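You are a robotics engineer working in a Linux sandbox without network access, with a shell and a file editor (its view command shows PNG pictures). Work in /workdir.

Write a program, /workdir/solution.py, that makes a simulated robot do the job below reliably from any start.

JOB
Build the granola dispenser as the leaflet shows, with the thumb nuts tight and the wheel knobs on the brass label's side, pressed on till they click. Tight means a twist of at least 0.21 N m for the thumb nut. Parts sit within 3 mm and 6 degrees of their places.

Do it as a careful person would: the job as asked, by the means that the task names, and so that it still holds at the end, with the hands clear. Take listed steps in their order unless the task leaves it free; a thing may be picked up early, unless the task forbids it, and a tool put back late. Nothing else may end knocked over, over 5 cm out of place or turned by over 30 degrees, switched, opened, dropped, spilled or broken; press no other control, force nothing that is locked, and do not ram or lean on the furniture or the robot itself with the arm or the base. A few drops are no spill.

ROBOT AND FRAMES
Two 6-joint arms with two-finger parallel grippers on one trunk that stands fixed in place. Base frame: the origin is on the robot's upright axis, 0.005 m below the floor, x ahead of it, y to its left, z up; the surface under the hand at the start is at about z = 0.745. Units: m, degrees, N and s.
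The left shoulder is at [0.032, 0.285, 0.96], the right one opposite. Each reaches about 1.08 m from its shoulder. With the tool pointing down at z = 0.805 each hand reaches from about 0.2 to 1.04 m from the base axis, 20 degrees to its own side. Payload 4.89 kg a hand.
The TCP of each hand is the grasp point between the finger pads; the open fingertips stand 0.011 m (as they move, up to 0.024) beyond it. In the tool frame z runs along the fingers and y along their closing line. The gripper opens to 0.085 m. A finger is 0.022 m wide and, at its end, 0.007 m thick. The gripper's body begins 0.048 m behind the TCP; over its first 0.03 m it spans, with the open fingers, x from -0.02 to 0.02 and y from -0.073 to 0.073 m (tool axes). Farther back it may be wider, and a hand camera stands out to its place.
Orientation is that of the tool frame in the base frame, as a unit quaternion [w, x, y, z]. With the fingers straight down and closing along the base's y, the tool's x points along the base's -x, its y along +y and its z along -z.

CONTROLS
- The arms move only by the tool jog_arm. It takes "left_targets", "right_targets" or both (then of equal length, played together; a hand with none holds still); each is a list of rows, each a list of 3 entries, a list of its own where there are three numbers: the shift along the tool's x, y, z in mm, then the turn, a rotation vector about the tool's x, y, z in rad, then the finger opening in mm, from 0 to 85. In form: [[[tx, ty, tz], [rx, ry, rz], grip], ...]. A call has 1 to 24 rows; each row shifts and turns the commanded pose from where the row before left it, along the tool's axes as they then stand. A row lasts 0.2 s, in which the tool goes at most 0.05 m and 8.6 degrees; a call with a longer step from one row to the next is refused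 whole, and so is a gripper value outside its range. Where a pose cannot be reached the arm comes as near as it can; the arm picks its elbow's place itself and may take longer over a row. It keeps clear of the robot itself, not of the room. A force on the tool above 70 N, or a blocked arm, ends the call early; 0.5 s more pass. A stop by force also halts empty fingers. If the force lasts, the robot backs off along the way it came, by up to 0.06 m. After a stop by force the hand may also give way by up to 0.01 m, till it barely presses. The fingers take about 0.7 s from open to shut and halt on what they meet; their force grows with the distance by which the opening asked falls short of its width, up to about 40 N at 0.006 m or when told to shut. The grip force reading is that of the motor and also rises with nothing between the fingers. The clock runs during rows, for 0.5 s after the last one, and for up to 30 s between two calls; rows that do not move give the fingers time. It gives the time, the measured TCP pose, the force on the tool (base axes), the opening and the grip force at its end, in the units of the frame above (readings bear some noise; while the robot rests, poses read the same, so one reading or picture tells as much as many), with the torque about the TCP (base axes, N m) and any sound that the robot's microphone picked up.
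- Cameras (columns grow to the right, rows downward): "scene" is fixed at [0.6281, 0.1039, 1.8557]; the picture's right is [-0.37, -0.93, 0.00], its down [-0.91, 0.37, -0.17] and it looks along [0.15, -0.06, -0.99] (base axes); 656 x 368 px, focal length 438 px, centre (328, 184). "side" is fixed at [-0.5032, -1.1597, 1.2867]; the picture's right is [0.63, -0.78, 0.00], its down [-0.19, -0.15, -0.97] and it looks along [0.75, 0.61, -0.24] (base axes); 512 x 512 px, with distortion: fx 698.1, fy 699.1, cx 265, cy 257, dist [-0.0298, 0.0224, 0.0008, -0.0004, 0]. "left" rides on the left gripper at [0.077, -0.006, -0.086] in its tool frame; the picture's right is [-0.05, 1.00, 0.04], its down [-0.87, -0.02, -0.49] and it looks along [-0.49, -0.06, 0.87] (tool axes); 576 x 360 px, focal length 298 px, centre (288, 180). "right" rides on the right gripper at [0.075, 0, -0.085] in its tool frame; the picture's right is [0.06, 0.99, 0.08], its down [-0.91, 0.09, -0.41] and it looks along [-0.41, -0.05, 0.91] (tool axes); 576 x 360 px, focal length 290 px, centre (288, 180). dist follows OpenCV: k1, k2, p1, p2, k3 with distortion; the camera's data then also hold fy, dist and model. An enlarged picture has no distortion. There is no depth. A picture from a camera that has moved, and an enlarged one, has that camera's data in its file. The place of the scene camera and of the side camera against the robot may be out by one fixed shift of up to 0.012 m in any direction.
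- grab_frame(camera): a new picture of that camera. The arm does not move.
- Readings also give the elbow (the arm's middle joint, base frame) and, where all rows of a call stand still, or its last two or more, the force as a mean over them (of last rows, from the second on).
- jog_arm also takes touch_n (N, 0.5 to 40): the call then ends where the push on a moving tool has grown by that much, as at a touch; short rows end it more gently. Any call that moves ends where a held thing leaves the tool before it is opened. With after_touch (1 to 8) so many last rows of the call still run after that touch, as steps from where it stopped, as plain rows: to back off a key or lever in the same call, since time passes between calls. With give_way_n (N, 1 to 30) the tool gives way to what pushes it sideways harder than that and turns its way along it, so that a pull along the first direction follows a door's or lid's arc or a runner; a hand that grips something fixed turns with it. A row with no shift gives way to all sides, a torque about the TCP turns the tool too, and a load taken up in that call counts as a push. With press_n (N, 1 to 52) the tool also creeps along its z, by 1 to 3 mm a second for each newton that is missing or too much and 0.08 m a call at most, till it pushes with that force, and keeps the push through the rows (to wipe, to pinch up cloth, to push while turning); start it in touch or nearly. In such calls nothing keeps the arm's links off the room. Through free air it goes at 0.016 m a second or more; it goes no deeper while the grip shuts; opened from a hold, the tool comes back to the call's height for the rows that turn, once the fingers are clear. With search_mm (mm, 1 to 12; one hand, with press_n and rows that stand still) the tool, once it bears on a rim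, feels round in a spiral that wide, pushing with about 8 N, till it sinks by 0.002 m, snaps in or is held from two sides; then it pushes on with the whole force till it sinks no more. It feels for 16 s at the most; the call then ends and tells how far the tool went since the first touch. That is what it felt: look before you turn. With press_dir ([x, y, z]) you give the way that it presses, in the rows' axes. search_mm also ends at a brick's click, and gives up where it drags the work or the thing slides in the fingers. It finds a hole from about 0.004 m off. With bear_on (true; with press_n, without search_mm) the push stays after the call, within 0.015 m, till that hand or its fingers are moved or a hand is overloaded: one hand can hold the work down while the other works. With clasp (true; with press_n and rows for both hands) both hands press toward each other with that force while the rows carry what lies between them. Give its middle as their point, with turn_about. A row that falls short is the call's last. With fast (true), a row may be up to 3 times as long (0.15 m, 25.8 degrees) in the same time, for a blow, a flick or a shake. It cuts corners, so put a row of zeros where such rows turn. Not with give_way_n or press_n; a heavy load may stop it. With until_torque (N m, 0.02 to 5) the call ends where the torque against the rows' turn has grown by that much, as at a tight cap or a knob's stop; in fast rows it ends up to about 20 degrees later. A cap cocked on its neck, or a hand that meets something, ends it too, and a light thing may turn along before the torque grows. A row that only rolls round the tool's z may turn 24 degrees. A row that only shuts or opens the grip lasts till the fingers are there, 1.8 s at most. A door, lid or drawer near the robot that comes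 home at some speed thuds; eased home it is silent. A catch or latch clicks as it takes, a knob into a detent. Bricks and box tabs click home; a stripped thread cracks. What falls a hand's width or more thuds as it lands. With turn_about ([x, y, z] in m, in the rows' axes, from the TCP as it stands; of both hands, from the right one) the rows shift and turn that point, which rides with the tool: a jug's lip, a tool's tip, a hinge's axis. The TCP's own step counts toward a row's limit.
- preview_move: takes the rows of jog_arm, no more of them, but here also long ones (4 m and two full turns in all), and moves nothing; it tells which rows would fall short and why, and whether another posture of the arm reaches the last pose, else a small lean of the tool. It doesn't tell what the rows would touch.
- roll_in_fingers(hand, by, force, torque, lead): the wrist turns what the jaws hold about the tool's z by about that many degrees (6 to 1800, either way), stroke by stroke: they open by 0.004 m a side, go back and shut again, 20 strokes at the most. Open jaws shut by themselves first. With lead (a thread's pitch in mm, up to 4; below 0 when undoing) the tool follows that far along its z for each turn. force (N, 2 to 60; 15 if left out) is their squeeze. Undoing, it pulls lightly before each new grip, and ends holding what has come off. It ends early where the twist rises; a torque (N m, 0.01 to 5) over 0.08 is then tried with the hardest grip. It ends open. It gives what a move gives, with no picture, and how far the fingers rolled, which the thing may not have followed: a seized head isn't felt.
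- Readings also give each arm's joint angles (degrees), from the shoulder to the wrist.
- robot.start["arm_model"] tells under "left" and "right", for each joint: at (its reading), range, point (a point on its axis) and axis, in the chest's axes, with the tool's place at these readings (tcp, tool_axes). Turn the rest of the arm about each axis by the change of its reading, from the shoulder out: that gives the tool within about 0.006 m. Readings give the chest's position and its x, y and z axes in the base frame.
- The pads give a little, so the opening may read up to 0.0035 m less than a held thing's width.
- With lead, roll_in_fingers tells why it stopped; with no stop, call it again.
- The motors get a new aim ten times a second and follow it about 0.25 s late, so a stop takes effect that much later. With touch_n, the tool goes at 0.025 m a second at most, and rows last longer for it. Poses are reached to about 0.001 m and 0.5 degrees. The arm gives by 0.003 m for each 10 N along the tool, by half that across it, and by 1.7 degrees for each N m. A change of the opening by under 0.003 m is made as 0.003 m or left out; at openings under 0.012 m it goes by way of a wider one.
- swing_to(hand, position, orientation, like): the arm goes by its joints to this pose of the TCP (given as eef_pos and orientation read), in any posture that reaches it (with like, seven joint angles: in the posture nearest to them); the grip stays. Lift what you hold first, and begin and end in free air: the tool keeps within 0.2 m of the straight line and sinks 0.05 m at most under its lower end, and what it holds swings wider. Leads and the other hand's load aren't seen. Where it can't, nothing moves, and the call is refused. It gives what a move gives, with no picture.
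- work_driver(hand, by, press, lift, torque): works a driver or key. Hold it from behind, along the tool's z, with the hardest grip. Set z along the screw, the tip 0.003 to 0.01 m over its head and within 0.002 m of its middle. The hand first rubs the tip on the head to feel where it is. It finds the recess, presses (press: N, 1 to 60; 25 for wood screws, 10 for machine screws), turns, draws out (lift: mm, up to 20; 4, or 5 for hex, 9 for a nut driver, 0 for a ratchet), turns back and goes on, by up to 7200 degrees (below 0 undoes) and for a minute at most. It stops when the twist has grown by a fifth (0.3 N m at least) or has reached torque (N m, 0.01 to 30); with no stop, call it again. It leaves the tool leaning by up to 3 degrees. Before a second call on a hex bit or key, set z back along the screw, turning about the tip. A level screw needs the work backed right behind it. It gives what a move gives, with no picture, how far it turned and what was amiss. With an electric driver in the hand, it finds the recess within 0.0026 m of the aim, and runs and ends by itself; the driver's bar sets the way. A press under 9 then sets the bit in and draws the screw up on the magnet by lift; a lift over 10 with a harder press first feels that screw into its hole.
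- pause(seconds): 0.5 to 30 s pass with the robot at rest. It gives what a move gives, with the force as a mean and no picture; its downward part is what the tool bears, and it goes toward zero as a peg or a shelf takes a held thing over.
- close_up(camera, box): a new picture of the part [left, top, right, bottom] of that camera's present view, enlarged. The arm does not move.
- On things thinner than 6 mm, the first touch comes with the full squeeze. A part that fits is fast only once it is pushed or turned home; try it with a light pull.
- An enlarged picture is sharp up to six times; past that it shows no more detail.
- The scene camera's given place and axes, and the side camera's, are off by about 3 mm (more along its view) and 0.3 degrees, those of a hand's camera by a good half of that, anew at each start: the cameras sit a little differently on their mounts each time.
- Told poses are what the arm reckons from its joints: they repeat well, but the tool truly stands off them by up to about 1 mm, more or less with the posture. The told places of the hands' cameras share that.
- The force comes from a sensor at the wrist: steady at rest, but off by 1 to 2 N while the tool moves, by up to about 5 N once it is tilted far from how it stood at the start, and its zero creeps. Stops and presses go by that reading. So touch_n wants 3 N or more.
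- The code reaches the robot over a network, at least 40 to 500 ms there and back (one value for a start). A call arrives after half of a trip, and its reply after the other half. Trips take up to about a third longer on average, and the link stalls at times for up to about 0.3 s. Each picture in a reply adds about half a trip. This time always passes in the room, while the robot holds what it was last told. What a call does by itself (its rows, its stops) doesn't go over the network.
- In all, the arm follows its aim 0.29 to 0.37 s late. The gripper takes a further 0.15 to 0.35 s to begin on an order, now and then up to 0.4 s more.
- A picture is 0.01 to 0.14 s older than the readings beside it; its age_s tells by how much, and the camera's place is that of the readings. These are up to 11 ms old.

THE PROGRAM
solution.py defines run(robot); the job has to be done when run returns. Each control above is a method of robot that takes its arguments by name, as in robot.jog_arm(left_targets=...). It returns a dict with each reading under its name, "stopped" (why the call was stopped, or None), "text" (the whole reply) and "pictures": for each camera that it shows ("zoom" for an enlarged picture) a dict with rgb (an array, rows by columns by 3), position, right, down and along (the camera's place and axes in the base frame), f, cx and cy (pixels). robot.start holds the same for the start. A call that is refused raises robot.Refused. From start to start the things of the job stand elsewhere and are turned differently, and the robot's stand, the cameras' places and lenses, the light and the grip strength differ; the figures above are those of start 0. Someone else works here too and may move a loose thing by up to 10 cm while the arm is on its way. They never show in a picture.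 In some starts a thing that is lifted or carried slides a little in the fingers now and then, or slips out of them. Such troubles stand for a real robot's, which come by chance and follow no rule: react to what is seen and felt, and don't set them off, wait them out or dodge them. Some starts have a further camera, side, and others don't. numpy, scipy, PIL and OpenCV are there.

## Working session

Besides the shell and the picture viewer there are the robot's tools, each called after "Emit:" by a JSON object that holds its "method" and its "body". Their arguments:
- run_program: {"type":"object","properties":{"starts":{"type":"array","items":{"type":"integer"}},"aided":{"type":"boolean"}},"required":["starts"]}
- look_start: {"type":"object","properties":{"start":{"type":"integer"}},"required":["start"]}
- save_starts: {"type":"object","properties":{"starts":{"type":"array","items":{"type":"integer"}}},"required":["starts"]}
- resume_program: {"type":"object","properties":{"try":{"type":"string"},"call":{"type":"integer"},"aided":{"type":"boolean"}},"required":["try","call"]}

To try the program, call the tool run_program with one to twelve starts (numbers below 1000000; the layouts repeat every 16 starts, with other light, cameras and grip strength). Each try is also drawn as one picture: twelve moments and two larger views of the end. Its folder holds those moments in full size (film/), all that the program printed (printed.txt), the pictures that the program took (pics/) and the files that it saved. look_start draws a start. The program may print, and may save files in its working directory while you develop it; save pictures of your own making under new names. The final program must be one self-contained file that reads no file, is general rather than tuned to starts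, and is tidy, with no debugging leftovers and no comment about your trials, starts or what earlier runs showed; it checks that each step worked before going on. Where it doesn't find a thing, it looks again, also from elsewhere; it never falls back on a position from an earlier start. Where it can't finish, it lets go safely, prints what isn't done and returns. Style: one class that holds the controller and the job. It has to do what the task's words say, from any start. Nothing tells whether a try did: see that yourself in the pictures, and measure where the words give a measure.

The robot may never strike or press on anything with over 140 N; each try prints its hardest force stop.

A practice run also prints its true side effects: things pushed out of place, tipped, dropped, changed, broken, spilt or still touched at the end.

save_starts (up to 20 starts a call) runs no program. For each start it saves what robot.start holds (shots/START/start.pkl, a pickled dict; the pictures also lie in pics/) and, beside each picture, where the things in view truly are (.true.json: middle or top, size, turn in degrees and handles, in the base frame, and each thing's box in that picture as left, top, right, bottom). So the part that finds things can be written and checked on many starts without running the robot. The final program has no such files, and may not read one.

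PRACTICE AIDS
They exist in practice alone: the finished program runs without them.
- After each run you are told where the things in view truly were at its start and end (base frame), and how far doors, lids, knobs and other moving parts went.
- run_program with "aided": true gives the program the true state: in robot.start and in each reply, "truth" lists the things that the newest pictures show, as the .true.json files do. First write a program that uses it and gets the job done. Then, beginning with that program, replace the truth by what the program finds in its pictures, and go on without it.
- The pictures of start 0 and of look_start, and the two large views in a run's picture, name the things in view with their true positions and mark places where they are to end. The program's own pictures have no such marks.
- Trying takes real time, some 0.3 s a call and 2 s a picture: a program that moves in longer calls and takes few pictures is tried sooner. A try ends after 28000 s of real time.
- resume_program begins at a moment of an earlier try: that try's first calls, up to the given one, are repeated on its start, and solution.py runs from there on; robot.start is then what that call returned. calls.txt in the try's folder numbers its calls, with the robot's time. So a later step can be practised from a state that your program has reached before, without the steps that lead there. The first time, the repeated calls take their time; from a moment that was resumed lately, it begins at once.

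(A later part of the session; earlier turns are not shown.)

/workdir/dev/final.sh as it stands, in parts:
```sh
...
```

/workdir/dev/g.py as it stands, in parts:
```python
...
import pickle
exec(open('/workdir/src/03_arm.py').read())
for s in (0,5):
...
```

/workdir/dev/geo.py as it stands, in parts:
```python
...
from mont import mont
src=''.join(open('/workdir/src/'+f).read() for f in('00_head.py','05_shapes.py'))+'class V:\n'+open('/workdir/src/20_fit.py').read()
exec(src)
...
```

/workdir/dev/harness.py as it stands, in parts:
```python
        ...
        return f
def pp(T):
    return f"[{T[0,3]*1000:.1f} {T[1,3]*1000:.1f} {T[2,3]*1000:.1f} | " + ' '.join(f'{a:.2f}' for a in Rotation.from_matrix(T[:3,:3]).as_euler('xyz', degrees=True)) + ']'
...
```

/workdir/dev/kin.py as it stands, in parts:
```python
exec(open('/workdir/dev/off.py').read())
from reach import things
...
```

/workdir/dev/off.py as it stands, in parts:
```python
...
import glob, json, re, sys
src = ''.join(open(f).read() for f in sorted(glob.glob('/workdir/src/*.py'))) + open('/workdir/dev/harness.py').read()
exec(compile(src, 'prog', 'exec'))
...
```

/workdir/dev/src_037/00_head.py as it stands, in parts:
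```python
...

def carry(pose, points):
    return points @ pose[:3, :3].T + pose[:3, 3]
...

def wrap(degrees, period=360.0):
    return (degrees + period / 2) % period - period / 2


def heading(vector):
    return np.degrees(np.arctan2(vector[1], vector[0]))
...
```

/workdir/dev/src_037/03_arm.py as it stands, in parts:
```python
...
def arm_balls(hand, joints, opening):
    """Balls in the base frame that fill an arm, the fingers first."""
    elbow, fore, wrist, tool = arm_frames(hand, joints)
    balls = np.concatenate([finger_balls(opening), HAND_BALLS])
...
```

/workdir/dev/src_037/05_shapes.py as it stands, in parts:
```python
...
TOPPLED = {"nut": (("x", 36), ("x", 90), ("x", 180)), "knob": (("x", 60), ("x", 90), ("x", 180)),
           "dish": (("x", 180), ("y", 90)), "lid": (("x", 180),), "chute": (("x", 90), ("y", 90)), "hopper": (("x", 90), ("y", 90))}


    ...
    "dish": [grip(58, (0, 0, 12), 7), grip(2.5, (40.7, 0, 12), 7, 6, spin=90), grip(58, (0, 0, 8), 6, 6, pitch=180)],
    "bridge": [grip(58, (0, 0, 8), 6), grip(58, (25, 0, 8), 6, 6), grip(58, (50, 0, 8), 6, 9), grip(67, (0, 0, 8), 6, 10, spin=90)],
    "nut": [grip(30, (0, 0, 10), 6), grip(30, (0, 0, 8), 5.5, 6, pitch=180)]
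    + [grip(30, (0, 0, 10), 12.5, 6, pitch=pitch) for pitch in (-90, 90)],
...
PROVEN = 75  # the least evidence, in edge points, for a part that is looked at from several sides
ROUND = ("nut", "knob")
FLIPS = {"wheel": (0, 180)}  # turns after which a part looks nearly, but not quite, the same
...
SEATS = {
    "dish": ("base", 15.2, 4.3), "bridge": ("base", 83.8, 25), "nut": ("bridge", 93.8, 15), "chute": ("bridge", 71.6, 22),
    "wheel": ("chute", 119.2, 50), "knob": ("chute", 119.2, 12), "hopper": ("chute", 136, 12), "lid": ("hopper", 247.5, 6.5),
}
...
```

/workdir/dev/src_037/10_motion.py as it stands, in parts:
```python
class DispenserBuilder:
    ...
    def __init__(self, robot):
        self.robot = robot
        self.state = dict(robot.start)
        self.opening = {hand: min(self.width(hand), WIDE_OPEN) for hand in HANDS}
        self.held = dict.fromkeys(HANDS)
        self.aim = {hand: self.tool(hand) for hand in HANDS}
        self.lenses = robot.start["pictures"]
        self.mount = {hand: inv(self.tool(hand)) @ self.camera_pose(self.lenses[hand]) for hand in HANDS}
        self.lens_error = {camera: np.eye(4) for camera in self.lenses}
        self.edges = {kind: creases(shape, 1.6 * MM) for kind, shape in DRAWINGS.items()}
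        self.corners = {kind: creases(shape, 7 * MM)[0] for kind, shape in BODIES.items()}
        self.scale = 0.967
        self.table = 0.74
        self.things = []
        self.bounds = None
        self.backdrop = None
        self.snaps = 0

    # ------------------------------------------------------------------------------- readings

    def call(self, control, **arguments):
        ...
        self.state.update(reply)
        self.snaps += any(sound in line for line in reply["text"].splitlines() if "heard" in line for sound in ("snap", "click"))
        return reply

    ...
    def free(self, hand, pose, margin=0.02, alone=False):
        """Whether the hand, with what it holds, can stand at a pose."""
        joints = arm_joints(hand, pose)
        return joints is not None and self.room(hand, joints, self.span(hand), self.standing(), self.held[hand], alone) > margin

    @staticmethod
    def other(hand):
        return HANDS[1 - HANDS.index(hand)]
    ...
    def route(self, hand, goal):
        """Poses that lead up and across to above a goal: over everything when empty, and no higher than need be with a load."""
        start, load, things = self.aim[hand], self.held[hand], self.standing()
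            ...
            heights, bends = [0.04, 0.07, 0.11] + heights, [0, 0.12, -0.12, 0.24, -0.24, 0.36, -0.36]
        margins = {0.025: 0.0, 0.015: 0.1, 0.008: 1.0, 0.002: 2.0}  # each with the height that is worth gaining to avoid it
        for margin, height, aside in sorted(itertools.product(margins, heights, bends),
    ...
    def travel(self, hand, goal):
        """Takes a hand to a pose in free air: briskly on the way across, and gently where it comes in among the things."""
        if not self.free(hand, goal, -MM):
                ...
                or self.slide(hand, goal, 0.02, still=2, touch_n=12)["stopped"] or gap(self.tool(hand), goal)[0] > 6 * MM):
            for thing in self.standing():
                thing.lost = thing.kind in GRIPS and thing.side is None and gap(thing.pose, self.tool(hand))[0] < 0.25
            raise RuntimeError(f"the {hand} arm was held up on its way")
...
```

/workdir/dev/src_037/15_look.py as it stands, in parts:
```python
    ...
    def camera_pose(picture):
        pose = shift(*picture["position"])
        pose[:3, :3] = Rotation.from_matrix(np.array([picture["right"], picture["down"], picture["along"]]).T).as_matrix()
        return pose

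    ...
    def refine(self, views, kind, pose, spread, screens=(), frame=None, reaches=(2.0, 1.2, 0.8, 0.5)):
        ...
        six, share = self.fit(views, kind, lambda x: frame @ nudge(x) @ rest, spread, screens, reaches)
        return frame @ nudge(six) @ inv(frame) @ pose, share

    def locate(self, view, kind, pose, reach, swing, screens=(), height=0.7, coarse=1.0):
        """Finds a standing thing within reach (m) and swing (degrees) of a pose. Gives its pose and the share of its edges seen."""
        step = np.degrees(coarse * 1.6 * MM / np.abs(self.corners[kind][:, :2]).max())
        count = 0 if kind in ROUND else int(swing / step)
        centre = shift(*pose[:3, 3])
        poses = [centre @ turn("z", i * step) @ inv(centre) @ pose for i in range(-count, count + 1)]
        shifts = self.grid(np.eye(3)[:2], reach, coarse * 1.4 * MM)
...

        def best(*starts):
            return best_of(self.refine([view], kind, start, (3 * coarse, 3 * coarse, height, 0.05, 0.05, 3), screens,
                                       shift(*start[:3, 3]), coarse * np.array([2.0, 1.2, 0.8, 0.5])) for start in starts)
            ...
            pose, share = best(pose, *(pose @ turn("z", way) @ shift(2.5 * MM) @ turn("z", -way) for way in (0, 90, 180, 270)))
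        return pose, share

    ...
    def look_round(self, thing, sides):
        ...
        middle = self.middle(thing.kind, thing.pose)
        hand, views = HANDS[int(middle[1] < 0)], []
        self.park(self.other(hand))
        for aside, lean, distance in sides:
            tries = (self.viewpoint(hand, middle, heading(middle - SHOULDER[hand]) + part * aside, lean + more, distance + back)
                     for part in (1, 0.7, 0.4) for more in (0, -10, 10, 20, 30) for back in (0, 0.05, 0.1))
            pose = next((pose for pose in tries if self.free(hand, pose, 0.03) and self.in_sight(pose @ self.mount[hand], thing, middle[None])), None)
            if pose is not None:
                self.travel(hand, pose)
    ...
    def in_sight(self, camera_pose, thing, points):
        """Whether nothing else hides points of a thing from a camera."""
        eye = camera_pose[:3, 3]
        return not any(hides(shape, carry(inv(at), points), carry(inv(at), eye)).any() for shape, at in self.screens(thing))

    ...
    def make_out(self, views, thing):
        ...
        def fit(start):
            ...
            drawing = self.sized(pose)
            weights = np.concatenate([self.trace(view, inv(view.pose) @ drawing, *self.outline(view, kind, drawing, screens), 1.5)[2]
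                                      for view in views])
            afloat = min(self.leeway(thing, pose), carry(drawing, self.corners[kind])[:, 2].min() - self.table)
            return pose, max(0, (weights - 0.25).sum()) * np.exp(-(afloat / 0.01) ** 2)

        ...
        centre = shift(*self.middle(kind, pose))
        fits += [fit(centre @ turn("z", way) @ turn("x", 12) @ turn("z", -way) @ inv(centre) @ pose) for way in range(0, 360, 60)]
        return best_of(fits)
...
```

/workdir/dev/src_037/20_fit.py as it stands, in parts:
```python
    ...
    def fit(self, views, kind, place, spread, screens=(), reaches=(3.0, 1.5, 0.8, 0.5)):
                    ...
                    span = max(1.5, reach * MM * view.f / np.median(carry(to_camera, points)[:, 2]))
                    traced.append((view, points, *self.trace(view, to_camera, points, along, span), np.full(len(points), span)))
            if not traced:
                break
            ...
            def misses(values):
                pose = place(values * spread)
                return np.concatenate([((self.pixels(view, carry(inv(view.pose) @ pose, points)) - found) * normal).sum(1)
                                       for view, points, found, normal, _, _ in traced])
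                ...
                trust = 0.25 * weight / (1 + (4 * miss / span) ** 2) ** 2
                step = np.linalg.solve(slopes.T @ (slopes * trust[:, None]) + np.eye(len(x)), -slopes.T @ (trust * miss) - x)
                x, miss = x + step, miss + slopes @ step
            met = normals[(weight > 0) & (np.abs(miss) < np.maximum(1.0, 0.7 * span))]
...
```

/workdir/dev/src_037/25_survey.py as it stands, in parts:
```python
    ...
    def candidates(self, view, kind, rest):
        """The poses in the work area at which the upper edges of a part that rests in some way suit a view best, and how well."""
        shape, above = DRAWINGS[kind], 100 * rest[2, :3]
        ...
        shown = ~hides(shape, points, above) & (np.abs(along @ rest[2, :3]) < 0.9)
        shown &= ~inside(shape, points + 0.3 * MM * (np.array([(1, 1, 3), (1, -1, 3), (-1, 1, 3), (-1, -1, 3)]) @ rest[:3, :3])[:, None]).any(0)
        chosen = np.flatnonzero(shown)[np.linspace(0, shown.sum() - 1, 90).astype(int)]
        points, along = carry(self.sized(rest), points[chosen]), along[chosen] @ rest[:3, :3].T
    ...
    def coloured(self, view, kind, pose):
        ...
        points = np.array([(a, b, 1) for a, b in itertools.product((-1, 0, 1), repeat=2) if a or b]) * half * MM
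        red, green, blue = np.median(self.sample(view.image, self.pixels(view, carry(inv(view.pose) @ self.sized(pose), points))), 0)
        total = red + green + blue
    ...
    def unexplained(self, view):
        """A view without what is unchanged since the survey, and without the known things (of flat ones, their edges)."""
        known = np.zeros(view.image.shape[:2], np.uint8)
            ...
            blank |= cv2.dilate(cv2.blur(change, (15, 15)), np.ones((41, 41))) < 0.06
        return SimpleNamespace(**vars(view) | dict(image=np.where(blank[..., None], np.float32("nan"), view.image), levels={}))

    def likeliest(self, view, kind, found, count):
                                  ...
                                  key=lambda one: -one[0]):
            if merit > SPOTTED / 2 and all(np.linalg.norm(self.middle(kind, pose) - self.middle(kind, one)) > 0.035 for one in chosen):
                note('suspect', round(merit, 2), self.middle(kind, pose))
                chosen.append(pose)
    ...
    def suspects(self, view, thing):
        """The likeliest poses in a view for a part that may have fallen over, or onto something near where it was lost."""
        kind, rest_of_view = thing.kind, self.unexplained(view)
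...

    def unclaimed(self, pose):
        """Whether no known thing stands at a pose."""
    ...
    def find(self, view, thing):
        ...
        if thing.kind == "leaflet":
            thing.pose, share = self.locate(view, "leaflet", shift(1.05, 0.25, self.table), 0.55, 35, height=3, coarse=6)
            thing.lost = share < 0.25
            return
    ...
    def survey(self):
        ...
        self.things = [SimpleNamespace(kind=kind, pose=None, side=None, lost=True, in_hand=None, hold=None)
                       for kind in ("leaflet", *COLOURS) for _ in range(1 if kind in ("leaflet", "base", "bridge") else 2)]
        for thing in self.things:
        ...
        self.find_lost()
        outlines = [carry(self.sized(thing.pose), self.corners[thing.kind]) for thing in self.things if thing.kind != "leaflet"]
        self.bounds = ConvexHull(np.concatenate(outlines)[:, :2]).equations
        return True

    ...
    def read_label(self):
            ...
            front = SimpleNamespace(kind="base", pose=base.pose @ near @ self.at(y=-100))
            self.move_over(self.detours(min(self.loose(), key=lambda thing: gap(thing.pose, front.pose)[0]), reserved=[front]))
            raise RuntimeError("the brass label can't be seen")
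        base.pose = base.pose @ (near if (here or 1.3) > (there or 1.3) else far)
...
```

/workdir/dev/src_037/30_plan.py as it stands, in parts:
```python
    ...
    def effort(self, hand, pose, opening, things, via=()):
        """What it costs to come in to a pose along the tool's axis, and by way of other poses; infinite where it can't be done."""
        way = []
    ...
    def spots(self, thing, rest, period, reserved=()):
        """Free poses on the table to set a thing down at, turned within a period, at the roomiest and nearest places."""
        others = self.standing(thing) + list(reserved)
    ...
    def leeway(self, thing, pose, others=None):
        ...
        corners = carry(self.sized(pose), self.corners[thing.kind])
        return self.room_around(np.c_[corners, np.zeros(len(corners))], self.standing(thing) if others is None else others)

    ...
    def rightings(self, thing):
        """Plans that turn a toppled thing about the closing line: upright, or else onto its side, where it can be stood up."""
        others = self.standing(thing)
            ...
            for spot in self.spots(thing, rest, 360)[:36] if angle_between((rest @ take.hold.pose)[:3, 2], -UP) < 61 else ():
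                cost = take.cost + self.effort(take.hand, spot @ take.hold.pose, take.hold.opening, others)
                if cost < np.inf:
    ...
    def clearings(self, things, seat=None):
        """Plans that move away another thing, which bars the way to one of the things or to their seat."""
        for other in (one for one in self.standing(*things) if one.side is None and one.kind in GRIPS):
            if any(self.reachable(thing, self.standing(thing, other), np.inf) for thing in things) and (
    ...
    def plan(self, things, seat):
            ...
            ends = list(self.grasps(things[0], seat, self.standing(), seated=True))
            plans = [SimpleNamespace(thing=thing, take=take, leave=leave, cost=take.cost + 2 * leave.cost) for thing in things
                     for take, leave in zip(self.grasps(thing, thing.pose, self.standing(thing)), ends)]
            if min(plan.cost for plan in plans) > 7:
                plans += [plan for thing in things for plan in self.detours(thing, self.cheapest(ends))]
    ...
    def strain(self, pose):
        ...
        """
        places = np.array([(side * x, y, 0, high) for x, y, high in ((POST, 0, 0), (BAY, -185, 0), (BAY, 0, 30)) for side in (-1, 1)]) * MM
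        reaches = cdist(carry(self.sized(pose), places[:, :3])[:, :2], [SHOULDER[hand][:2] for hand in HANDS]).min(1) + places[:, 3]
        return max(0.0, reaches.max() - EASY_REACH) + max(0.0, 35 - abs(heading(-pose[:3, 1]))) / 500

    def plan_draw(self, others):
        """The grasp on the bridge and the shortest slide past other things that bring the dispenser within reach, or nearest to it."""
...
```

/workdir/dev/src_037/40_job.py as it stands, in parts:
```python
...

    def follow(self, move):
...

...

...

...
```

```bash
cd /workdir && cat > /tmp/e.py <<'EOF'
import sys; sys.path.insert(0,'/workdir/dev')
from ed import *
H='src/00_head.py'; S='src/05_shapes.py'; M='src/10_motion.py'; L='src/15_look.py'; F='src/20_fit.py'; V='src/25_survey.py'; P='src/30_plan.py'; J='src/40_job.py'
sub(H,'''def carry(pose, points):''','''def about(frame, move):
    """A move that is given in a frame, as seen from outside that frame."""
    return frame @ move @ inv(frame)


def carry(pose, points):''')
sub(S,'''"lid": (("x", 180),), "chute"''','''"lid": (("x", 180),),
           "chute"''')
sub(S,'''grip(58, (50, 0, 8), 6, 9), grip(67''','''grip(58, (50, 0, 8), 6, 9),
               grip(67''')
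sub(S,'''15), "chute": ("bridge", 71.6, 22),
    "wheel": ("chute", 119.2, 50), "knob": ("chute", 119.2, 12), "hopper"''','''15),
    "chute": ("bridge", 71.6, 22), "wheel": ("chute", 119.2, 50), "knob": ("chute", 119.2, 12),
    "hopper"''')
sub(M,'''        self.snaps += any(sound in line for line in reply["text"].splitlines() if "heard" in line for sound in ("snap", "click"))
''','''        heard = " ".join(line for line in reply["text"].splitlines() if "heard" in line)
        self.clicks += "click" in heard or "snap" in heard
''')
sub(M,"        self.snaps = 0\n","        self.clicks = 0\n")
sub(J,"self.snaps","self.clicks",0); sub('dev/kin.py',"self.snaps","self.clicks",0)
between(M,"        self.robot = robot\n","    # ----",'''        self.robot = robot
        self.mishaps = (RuntimeError, ValueError, robot.Refused)
        self.state = dict(robot.start)
        self.opening = {hand: min(self.width(hand), WIDE_OPEN) for hand in HANDS}
        self.held = dict.fromkeys(HANDS)
        self.aim = {hand: self.tool(hand) for hand in HANDS}  # the commanded poses
        self.lenses = robot.start["pictures"]
        self.mount = {hand: inv(self.tool(hand)) @ self.camera_pose(self.lenses[hand]) for hand in HANDS}
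        self.lens_error = {camera: np.eye(4) for camera in self.lenses}
        self.edges = {kind: creases(shape, 1.6 * MM) for kind, shape in DRAWINGS.items()}
        self.corners = {kind: creases(shape, 7 * MM)[0] for kind, shape in BODIES.items()}
        self.scale, self.table = 0.967, 0.74  # the parts' size and the table's height: rough, till they are measured
        self.things = []  # each with its kind, pose, side on the dispenser (None while loose) and whether it is lost
        self.bounds = None  # the outline of the stretch that the parts lie on
        self.backdrop = None  # the scene camera's first picture of them
        self.clicks = 0

''')
sub(M,'''        joints = arm_joints(hand, pose)
        return joints is not None and self.room(hand, joints, self.span(hand), self.standing(), self.held[hand], alone) > margin''','''        joints, load = arm_joints(hand, pose), self.held[hand]
        return joints is not None and self.room(hand, joints, self.span(hand), self.standing(), load, alone) > margin''')
sub(M,"over everything when empty, and no higher than need be with a load.","high when empty, and no higher than need be with a load.")
sub(M,"# each with the height that is worth gaining to avoid it","# each with the climb that it is worth to avoid it")
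between(M,'        """Takes a hand to a pose in free air',"            for thing in self.standing():",'''        """Takes a hand to a pose in free air: briskly on the way across, and gently down among the things."""
        if not self.free(hand, goal, -MM):
            raise RuntimeError(f"the {hand} arm has no room")
        start = self.aim[hand]
        close = gap(start, goal)[0] < 0.15 and all(self.free(hand, pose, 0.008) for pose in self.line(start, goal, 0.02))
        if (not close and self.jog(hand, self.route(hand, goal))["stopped"]
                or self.slide(hand, goal, 0.02, still=2, touch_n=12)["stopped"]
                or gap(self.tool(hand), goal)[0] > 6 * MM):
''')
sub(L,'''        pose[:3, :3] = Rotation.from_matrix(np.array([picture["right"], picture["down"], picture["along"]]).T).as_matrix()
''','''        pose[:3, :3] = Rotation.from_matrix(np.c_[picture["right"], picture["down"], picture["along"]]).as_matrix()
''')
sub(L,"of a pose. Gives its pose and the share of its edges seen.","of a pose; also the share of edges seen.")
sub(L,'''        centre = shift(*pose[:3, 3])
        poses = [centre @ turn("z", i * step) @ inv(centre) @ pose for''','''        poses = [about(shift(*pose[:3, 3]), turn("z", i * step)) @ pose for''')
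between(L,"\n        def best(*starts):","        return pose, share",'''        spread, reaches = (3 * coarse, 3 * coarse, height, 0.05, 0.05, 3), coarse * np.array([2.0, 1.2, 0.8, 0.5])

        def best(*starts):
            return best_of(self.refine([view], kind, start, spread, screens, shift(*start[:3, 3]), reaches)
                           for start in starts)

        pose, share = best(rough, pose)
        if share < 0.7:  # one edge of a thin wall may have been taken for the other
            pose, share = best(pose, *(pose @ about(turn("z", way), shift(2.5 * MM)) for way in (0, 90, 180, 270)))
''')
between(L,"            tries = (self.viewpoint(hand, middle","            if pose is not None:",'''            tries = (self.viewpoint(hand, middle, outward + part * aside, lean + more, distance + back)
                     for part in (1, 0.7, 0.4) for more in (0, -10, 10, 20, 30) for back in (0, 0.05, 0.1))
            pose = next((pose for pose in tries if self.free(hand, pose, 0.03)
                         and self.in_sight(pose @ self.mount[hand], thing, middle[None])), None)
''')
sub(L,'''        hand, views = HANDS[int(middle[1] < 0)], []
''','''        hand, views = HANDS[int(middle[1] < 0)], []
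        outward = heading(middle - SHOULDER[hand])
''')
sub(L,'''        eye = camera_pose[:3, 3]
        return not any(hides(shape, carry(inv(at), points), carry(inv(at), eye)).any() for shape, at in self.screens(thing))''','''        return not any(hides(shape, carry(inv(pose), points), carry(inv(pose), camera_pose[:3, 3])).any()
                       for shape, pose in self.screens(thing))''')
between(L,"            weights = np.concatenate([self.trace(","            afloat",'''            weights = np.concatenate([
                self.trace(view, inv(view.pose) @ drawing, *self.outline(view, kind, drawing, screens), 1.5)[2]
                for view in views])
''')
sub(L,'''fit(centre @ turn("z", way) @ turn("x", 12) @ turn("z", -way) @ inv(centre) @ pose)''','''fit(about(centre @ turn("z", way), turn("x", 12)) @ pose)''')
sub(L,"return frame @ nudge(six) @ inv(frame) @ pose, share","return about(frame, nudge(six)) @ pose, share")
sub(F,'''                    traced.append((view, points, *self.trace(view, to_camera, points, along, span), np.full(len(points), span)))
''','''                    found, normal, weight = self.trace(view, to_camera, points, along, span)
                    traced.append((view, points, found, normal, weight, np.full(len(points), span)))
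''')
sub(F,"((self.pixels(view, carry(inv(view.pose) @ pose, points)) - found) * normal)","((self.project(view, pose, points) - found) * normal)")
sub(F,'''                step = np.linalg.solve(slopes.T @ (slopes * trust[:, None]) + np.eye(len(x)), -slopes.T @ (trust * miss) - x)
''','''                stiffness = slopes.T @ (slopes * trust[:, None]) + np.eye(len(x))
                step = np.linalg.solve(stiffness, -slopes.T @ (trust * miss) - x)
''')
sub(F,'''    @staticmethod
    def sample(''','''    def project(self, view, pose, points):
        """Columns and rows of points that are given in the frame of a pose."""
        return self.pixels(view, carry(inv(view.pose) @ pose, points))

    @staticmethod
    def sample(''')
sub(V,"The poses in the work area at which the upper edges of a part that rests in some way suit a view best, and how well.","Scores and poses at which the upper edges of a part, resting in some way, suit a view best.")
sub(V,'''        shown &= ~inside(shape, points + 0.3 * MM * (np.array([(1, 1, 3), (1, -1, 3), (-1, 1, 3), (-1, -1, 3)]) @ rest[:3, :3])[:, None]).any(0)
''','''        overhead = 0.3 * MM * np.array([(1, 1, 3), (1, -1, 3), (-1, 1, 3), (-1, -1, 3)]) @ rest[:3, :3]
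        shown &= ~inside(shape, points + overhead[:, None]).any(0)
''')
sub(V,"self.pixels(view, carry(inv(view.pose) @ self.sized(pose), points))), 0)","self.project(view, self.sized(pose), points)), 0)")
sub(V,"A view without what is unchanged since the survey, and without the known things (of flat ones, their edges).","A view without what is unchanged since the survey, and without the known things or their edges.")
sub(V,'''        return SimpleNamespace(**vars(view) | dict(image=np.where(blank[..., None], np.float32("nan"), view.image), levels={}))''','''        image = np.where(blank[..., None], np.float32("nan"), view.image)
        return SimpleNamespace(**vars(view) | dict(image=image, levels={}))''')
sub(V,'''            if merit > SPOTTED / 2 and all(np.linalg.norm(self.middle(kind, pose) - self.middle(kind, one)) > 0.035 for one in chosen):
''','''            apart = all(np.linalg.norm(self.middle(kind, pose) - self.middle(kind, one)) > 0.035 for one in chosen)
            if merit > SPOTTED / 2 and apart:
''')
between(V,'        """The likeliest poses in a view for a part that may have fallen',"    def unclaimed",'''        """The likeliest poses in a view for a part that fell over, or onto something near where it was lost."""
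        kind, rest_of_view, others = thing.kind, self.unexplained(view), self.standing()
        lying = [one for rest in self.rests(kind) for one in self.candidates(rest_of_view, kind, rest)]
        for pose in self.likeliest(view, kind, lying, 3):
            middle = self.middle(kind, pose)
            lifts = np.outer(np.arange(0.15, 0, -0.003), unit(view.pose[:3, 3] - middle))
            balls = np.c_[middle + lifts, np.full(len(lifts), 0.8 * (middle[2] - self.table))]
            borne = (lift for lift, ball in zip(lifts, balls) if self.room_around(ball[None], others) < 0)
            yield shift(*next(borne, [0])) @ pose
        bodies = [carry(self.sized(one.pose), self.corners[one.kind]) for one in others if one.kind in GRIPS]
        tops = {round(body[:, 2].max() - self.table, 2) for body in bodies
                if cdist(body[:, :2], [thing.pose[:2, 3]]).min() < 0.1}
        perched = [(score, pose) for top, rest in itertools.product(tops, self.rests(kind))
                   for score, pose in self.candidates(view, kind, shift(z=top) @ rest)
                   if abs(self.leeway(thing, pose)) < 0.008 and self.unclaimed(pose)
                   and self.in_sight(view.pose, thing, self.middle(kind, pose)[None])]
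        yield from self.likeliest(view, kind, perched, 2)

''')
sub(V,'''            thing.pose, share = self.locate(view, "leaflet", shift(1.05, 0.25, self.table), 0.55, 35, height=3, coarse=6)
''','''            far_side = shift(1.05, 0.25, self.table)
            thing.pose, share = self.locate(view, "leaflet", far_side, 0.55, 35, height=3, coarse=6)
''')
sub(V,'''                       for kind in ("leaflet", *COLOURS) for _ in range(1 if kind in ("leaflet", "base", "bridge") else 2)]''','''                       for kind in ("leaflet", *COLOURS) for _ in range(1 if kind in SINGLE else 2)]''')
sub(S,'''ROUND = ("nut", "knob")''','''SINGLE = ("leaflet", "base", "bridge")  # there are two of everything else
ROUND = ("nut", "knob")''')
sub(V,'''        outlines = [carry(self.sized(thing.pose), self.corners[thing.kind]) for thing in self.things if thing.kind != "leaflet"]''','''        outlines = [carry(self.sized(one.pose), self.corners[one.kind]) for one in self.things if one.kind != "leaflet"]''')
sub(V,'''            self.move_over(self.detours(min(self.loose(), key=lambda thing: gap(thing.pose, front.pose)[0]), reserved=[front]))
''','''            hider = min(self.movable(), key=lambda thing: gap(thing.pose, front.pose)[0])
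            self.move_over(self.detours(hider, reserved=[front]))
''')
sub(J,'''    def follow(self, move):''','''    def movable(self, *but):
        """The parts that lie about on the table."""
        return [thing for thing in self.standing(*but) if thing.side is None and thing.kind in GRIPS]

    def follow(self, move):''')
sub(P,"for other in (one for one in self.standing(*things) if one.side is None and one.kind in GRIPS):","for other in self.movable(*things):")
sub(M,'''            for thing in self.standing():
                thing.lost = thing.kind in GRIPS and thing.side is None and gap(''','''            for thing in self.movable():
                thing.lost = gap(''')
sub(J,"for thing in self.loose() if thing.kind in GRIPS and self.leeway","for thing in self.movable() if self.leeway")
sub(P,"What it costs to come in to a pose along the tool's axis, and by way of other poses; infinite where it can't be done.","What it costs to come in to a pose along the tool's axis, and to pass others; infinite if it can't be done.")
sub(P,"Free poses on the table to set a thing down at, turned within a period, at the roomiest and nearest places.","Free poses to set a thing down at, turned within a period, at the roomiest and nearest places.")
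sub(P,'''        return self.room_around(np.c_[corners, np.zeros(len(corners))], self.standing(thing) if others is None else others)''','''        others = self.standing(thing) if others is None else others
        return self.room_around(np.c_[corners, np.zeros(len(corners))], others)''')
between(P,'        """Plans that turn a toppled thing',"                cost = take.cost + self.effort",'''        """Plans that turn a toppled thing about the closing line: upright, or else first onto its side."""
        others = self.standing(thing)
        takes = self.cheapest(self.grasps(thing, thing.pose, others), 24)

        def onward(spot):
            slant = shift(*self.middle(thing.kind, spot)) @ turn("z", heading(spot[:3, 2])) @ turn("y", 45) @ DOWN
            return min(10, *(self.effort(hand, slant @ shift(z=-0.02) @ turn("z", flip), 0.05, others)
                             for hand in HANDS for flip in (0, 180)))

        for take, lean in itertools.product(takes, (0, -70, 70, -90, 90)):
            rest = shift(z=0.004) @ self.lying(thing.kind, nudge([0, 0, 0, *np.radians(lean) * take.hold.pose[:3, 1]]))
            if angle_between((rest @ take.hold.pose)[:3, 2], -UP) >= 61:
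                continue
            for spot in self.spots(thing, rest, 360)[:36]:
''')
sub(P,'''cost=take.cost + 2 * leave.cost) for thing in things
                     for take''','''cost=take.cost + 2 * leave.cost)
                     for thing in things
                     for take''')
between(P,"        places = np.array([(side * x","        return max(0.0, reaches",'''        places = np.array([(side * x, y, 0) for x, y in ((POST, 0), (BAY, -185), (BAY, 0)) for side in (-1, 1)]) * MM
        reaches = cdist(carry(self.sized(pose), places)[:, :2], [SHOULDER[hand][:2] for hand in HANDS]).min(1)
        reaches[-2:] += 0.03  # the arms reach less far at the hoppers' height
''')
sub(P,"The grasp on the bridge and the shortest slide past other things that bring the dispenser within reach, or nearest to it.","The grasp on the bridge and the shortest slide past other things that best bring the dispenser in reach.")
sub(P,'shift(*way) @ centre @ turn("z", angle) @ inv(centre))','shift(*way) @ about(centre, turn("z", angle)))')
sub(P,'''.min() > -0.02 and self.leeway(base, pose, others) > 0.01
                   for pose in way):''','''.min() > -0.02
                   and self.leeway(base, pose, others) > 0.01 for pose in way):''')
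sub(J,'''        pose, share = best_of(self.locate(view, thing.kind, expected @ turn("z", flip), reach, swing, self.screens(thing))
''','''        screens = self.screens(thing)
        pose, share = best_of(self.locate(view, thing.kind, expected @ turn("z", flip), reach, swing, screens)
''')
between(J,"        stops = [corner @ nudge","        self.slide(hand, stops[0]",'''        stages = ((1.6, 3, 4.5), (1.6, -2.8, 4.5), (-1.6, -2.8, 4.5), (-1.6, -3.5, 0), (0, -4, 0))
        stops = [corner @ nudge([aside * outward * MM] * 2 + [height * MM, -dip / width, dip / length, 0]) @ rest
                 for aside, height, dip in stages]
''')
sub(J,"Starts the held nut on its stud and turns it till it is tight. Tells whether it is; one that jams is taken off.","Turns the held nut down its stud till it is tight. Tells whether it is; one that jams is taken off.")
sub(J,'''        for _ in range(2):
            seat = self.bring(grasp, side)
            if {"bridge": self.work_down, "nut": self.screw_on, "knob": self.slip_on}.get(thing.kind, self.insert)(hand, seat):
''','''        join = {"bridge": self.work_down, "nut": self.screw_on, "knob": self.slip_on}.get(thing.kind, self.insert)
        for _ in range(2):
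            seat = self.bring(grasp, side)
            if join(hand, seat):
''')
between(J,"        for thing in self.standing(*fixed) * 2:","        return True",'''        for thing in self.movable() * 2:  # the second round takes those that the first has cleared the way to
            others = self.standing(thing)
            barred = not self.reachable(thing, others + coming) and (
                self.reachable(thing, others) or not self.reachable(thing, fixed + coming))
            if barred and not self.move_over(self.detours(thing)):
                self.move_over(self.clearings([thing]))
''')
sub(J,'''        fixed = [thing for thing in self.things if thing.side is not None or thing.kind == "leaflet"]
''','''        fixed = self.standing(*self.movable())
''')
sub(J,'''            self.jog(hand, self.line(self.aim[hand], shift(z=before[2, 3] - goal[2, 3]) @ goal, 0.005, 2), still=1, touch_n=25)
''','''            goal[2, 3] = before[2, 3]
            self.jog(hand, self.line(self.aim[hand], goal, 0.005, 2), still=1, touch_n=25)
''')
sub(J,'''        hand, stance = min(itertools.product(HANDS, stances),
                           key=lambda one: self.parked(one[0]) + self.effort(one[0], astride(one[1]), WIDE_OPEN, things))
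''','''        hand, stance, _ = best_of((hand, stance, -self.parked(hand) - self.effort(hand, astride(stance), WIDE_OPEN, things))
                                  for hand, stance in itertools.product(HANDS, stances))
'''.replace("        hand, stance, _ = best_of((hand,","        hand, stance, _ = best_of(\n            (hand,").replace("                                  for hand","            for hand"))
sub(J,'''                    knob.side, knob.lost = None, True
''','''                    knob.side, knob.lost = None, True
                self.jog(hand, [astride(stance, -1.1)], still=1)  # leaves the wheel in the middle of the chute
''')
sub(J,'''"""Does a step. After a mishap it empties the hands, looks for what is lost and begins anew, unless the same keeps happening."""''','''"""Does a step, and tells whether it is done.

        After a mishap it empties the hands, looks for what is lost and begins anew, unless the same keeps happening.
        """''')
sub(J,"except (RuntimeError, self.robot.Refused) as trouble:","except self.mishaps as trouble:",0)
between(J,'''        """The leaflet's steps in their order''',"    def build(self):",'''        """The leaflet's steps in their order, each with its name, method and arguments."""
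        far = 1 if self.part("base").pose[0, 0] > 0 else -1

        def pair(kind, method=self.add):
            return [(f"first {kind}", method, kind, far), (f"second {kind}", method, kind, -far)]

        def ready(kind):
            return f"making ready for the {kind}", self.fetch_from_behind, kind

        return [*pair("dish"),
                ready("bridge"), ("bridge", self.add, "bridge", 0),
                ("making way for the base", self.make_way), ("drawing the base near", self.draw_near),
                *pair("nut"),
                ready("chute"), *pair("chute"),
                *pair("wheel"),
                *pair("knob", self.fit_knob),
                ready("hopper"), *pair("hopper"),
                *pair("lid")]

''')
EOF
python3 /tmp/e.py && dev/final.sh /tmp/final.py && grep -n '.\{121,\}' /tmp/final.py; tail -c 200 src/10_motion.py | cat -A | tail -3; head -2 src/15_look.py src/20_fit.py; grep -n -B2 '# -----' /tmp/final.py | grep -v '^--' | awk 'NR%3==2' | head -20
```

```text
 1784 12048 99654 /tmp/final.py
588:        close = gap(start, goal)[0] < 0.15 and all(self.free(hand, pose, 0.008) for pose in self.line(start, goal, 0.02))
1195:        """What it costs to come in to a pose along the tool's axis, and to pass others; infinite if it can't be done."""
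        """Takes an arm back to its own side, clear of the table and of the scene camera's view."""$
        if not self.parked(hand):$
            self.travel(hand, REST[hand])$
==> src/15_look.py <==
    # ------------------------------------------------------------------------------- pictures


==> src/20_fit.py <==
    # -------------------------------------------------------------------------- fitting edges

24-
91-
191-
285-
410-
441-
482-
602-            self.travel(hand, REST[hand])
831-        return evidence > PROVEN and any(self.coloured(view, thing.kind, thing.pose) > 0.3 for view in views)
925-
1171-
1353-
1607-
```

```bash
cd /workdir && cat > /tmp/e.py <<'EOF'
import sys; sys.path.insert(0,'/workdir/dev')
from ed import *
M='src/10_motion.py'; L='src/15_look.py'; F='src/20_fit.py'; P='src/30_plan.py'; J='src/40_job.py'
for f in (L,F): s=open(f).read(); open(f,'w').write('\n'+s)
sub(M,'''        start = self.aim[hand]
        close = gap(start, goal)[0] < 0.15 and all(self.free(hand, pose, 0.008) for pose in self.line(start, goal, 0.02))
''','''        straight = self.line(self.aim[hand], goal, 0.02)
        close = gap(self.aim[hand], goal)[0] < 0.15 and all(self.free(hand, pose, 0.008) for pose in straight)
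''')
sub(P,"and to pass others; infinite if it can't be done.","and to pass others; infinite if it can't.")
between(J,"        plan = self.plan_draw(self.loose()) if","    @staticmethod\n    def level",'''        plan = self.plan_draw(self.loose()) if self.strain(base.pose) > BEARABLE else None
        if plan is None or plan.strain > self.strain(base.pose) - MM:
            return True
        take, hand = plan.take, plan.take.hand
        goal = plan.move @ bridge.pose @ take.twist @ take.hold.pose
        note('draw', pp(inv(base.pose) @ plan.move @ base.pose), self.strain(base.pose), plan.strain, take.hold.tilt)
        self.pick(bridge, take)
        before, self.held[hand] = self.tool(hand), None
        goal[2, 3] = before[2, 3]
        self.jog(hand, self.line(self.aim[hand], goal, 0.005, 2), still=1, touch_n=25)
        self.follow(self.level(self.tool(hand) @ inv(before) @ base.pose, base.pose[2, 3]) @ inv(base.pose))
        self.set_fingers(hand, take.hold.opening)
        self.back_off(hand)
        self.confirm(hand, base, 0.008, 3)
        return self.strain(base.pose) < plan.strain + BEARABLE

''')
EOF
python3 /tmp/e.py && dev/final.sh /tmp/final.py && grep -c '.\{121,\}' /tmp/final.py; python3 - <<'EOF'
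import ast,re,builtins
s=open('/tmp/final.py').read(); t=ast.parse(s)
names=[n.name for n in ast.walk(t) if isinstance(n,(ast.FunctionDef,ast.ClassDef))]+[x.id for n in t.body if isinstance(n,ast.Assign) for tg in n.targets for x in ast.walk(tg) if isinstance(x,ast.Name)]
print('unused',[n for n in names if len(re.findall(r'\b'+n+r'\b',s))<2])
glob=set(names)|set(dir(builtins))|{a.asname or a.name for n in t.body if isinstance(n,(ast.Import,ast.ImportFrom)) for a in n.names}
cls=[n for n in t.body if isinstance(n,ast.ClassDef)][0]
for f in [n for n in t.body+cls.body if isinstance(n,ast.FunctionDef)]:
    st={n.id for n in ast.walk(f) if isinstance(n,ast.Name) and isinstance(n.ctx,ast.Store)}|{a.arg for a in ast.walk(f) if isinstance(a,ast.arg)}
    ld={n.id for n in ast.walk(f) if isinstance(n,ast.Name) and isinstance(n.ctx,ast.Load)}
    if st-ld-{'_','self'} or ld-st-glob: print(f.name,'unused',st-ld-{'_','self'},'undefined',ld-st-glob)
attrs={n.attr for n in ast.walk(cls) if isinstance(n,ast.Attribute) and isinstance(n.value,ast.Name) and n.value.id=='self'}
print(attrs-set(names)-{n.attr for n in ast.walk(cls) if isinstance(n,ast.Attribute) and isinstance(n.ctx,ast.Store)})
EOF
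cp /tmp/k0 /tmp/k0_old; cp /tmp/k1 /tmp/k1_old; bash dev/kall.sh > /tmp/kall; grep -c . /tmp/kall; grep -E 'FAIL|LOOP|Error|IK' /tmp/kall; grep -o 'DRAW[^|]*' /tmp/kall | tr '\n' ';'
```

```text
 1787 12054 99695 /tmp/final.py
0
unused ['wrap', 'run', '__init__']
arm_balls unused {'wrist'} undefined set()
attempt unused set() undefined {'trouble'}
clear_off unused set() undefined {'trouble'}
set()
18
TypeError: The numpy boolean negative, the `-` operator, is not supported, use the `~` operator or the logical_not function instead.
TypeError: The numpy boolean negative, the `-` operator, is not supported, use the `~` operator or the logical_not function instead.
```

```bash
cd /workdir && cat > /tmp/e.py <<'EOF'
import sys; sys.path.insert(0,'/workdir/dev')
from ed import *
J='src/40_job.py'
between(J,"        stances = [turn(","        self.park(self.other(hand))",'''        def cost(hand, stance):
            return self.parked(hand) + self.effort(hand, astride(stance), WIDE_OPEN, things)

        stances = [turn("y", tilt) @ DOWN @ turn("z", flip) for tilt in TILTS for flip in (0, 180)]
        hand, stance = min(itertools.product(HANDS, stances), key=lambda choice: cost(*choice))
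''')
W='''def wrap(degrees, period=360.0):
    return (degrees + period / 2) % period - period / 2


'''
sub('src/00_head.py',W,'')
sub('dev/harness.py','def pp(T):',W+'def pp(T):')
sub('src/03_arm.py',"elbow, fore, wrist, tool = arm_frames","elbow, fore, _, tool = arm_frames")
EOF
python3 /tmp/e.py; head -8 dev/off.py | cut -c1-200; bash dev/kall.sh > /tmp/kall; grep -c . /tmp/kall; grep -E 'FAIL|LOOP|Error|IK' /tmp/kall; grep -o 'DRAW[^|]*' /tmp/kall | tr '\n' ';'
```

```text
"""offline access to the program's code and a run's pictures"""
import glob, json, re, sys
src = ''.join(open(f).read() for f in sorted(glob.glob('/workdir/src/*.py'))) + open('/workdir/dev/harness.py').read()
exec(compile(src, 'prog', 'exec'))
class FakeRobot:
    start = {}; Refused = Exception
def load(ck):
    import os; cwd = os.getcwd(); os.makedirs('/tmp/off', exist_ok=True); st = open(ck).read(); os.chdir('/tmp/off')
16
DRAW [105.5 10.8 0.00] 0.103>0.001 t0 ;DRAW [52.3 -79.2 -0.00] 0.093>0.000 t-10 ;DRAW [29.2 131.0 70.00] 0.235>0.000 t10 ;DRAW [-150.0 0.0 0.00] 0.140>0.000 t-10 ;DRAW [-12.8 -60.5 0.00] 0.056>0.000 t0 ;DRAW [184.8 -62.3 0.00] 0.192>0.000 t-20 ;DRAW [-4.3 -61.7 -0.00] 0.050>0.000 t0 ;DRAW [146.7 -31.2 -0.00] 0.150>0.000 t-10 ;DRAW [-29.7 -4.2 0.00] 0.026>0.000 t0 ;DRAW [-129.1 39.5 -10.00] 0.160>0.006 t-10 ;DRAW [149.8 16.5 0.00] 0.144>0.000 t-10 ;DRAW [16.0 -13.9 0.00] 0.017>0.000 t0 ;
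```

```bash
cd /workdir && dev/final.sh && cp solution.py dev/final_038.py && grep -nE "note\(|pp\(|truth|open\(|pickle|import " solution.py
```

```text
 1784 12038 99617 solution.py
10:import itertools
11:from types import SimpleNamespace
13:import cv2
14:import numpy as np
15:from scipy.spatial import ConvexHull
16:from scipy.spatial.distance import cdist
17:from scipy.spatial.transform import Rotation
```

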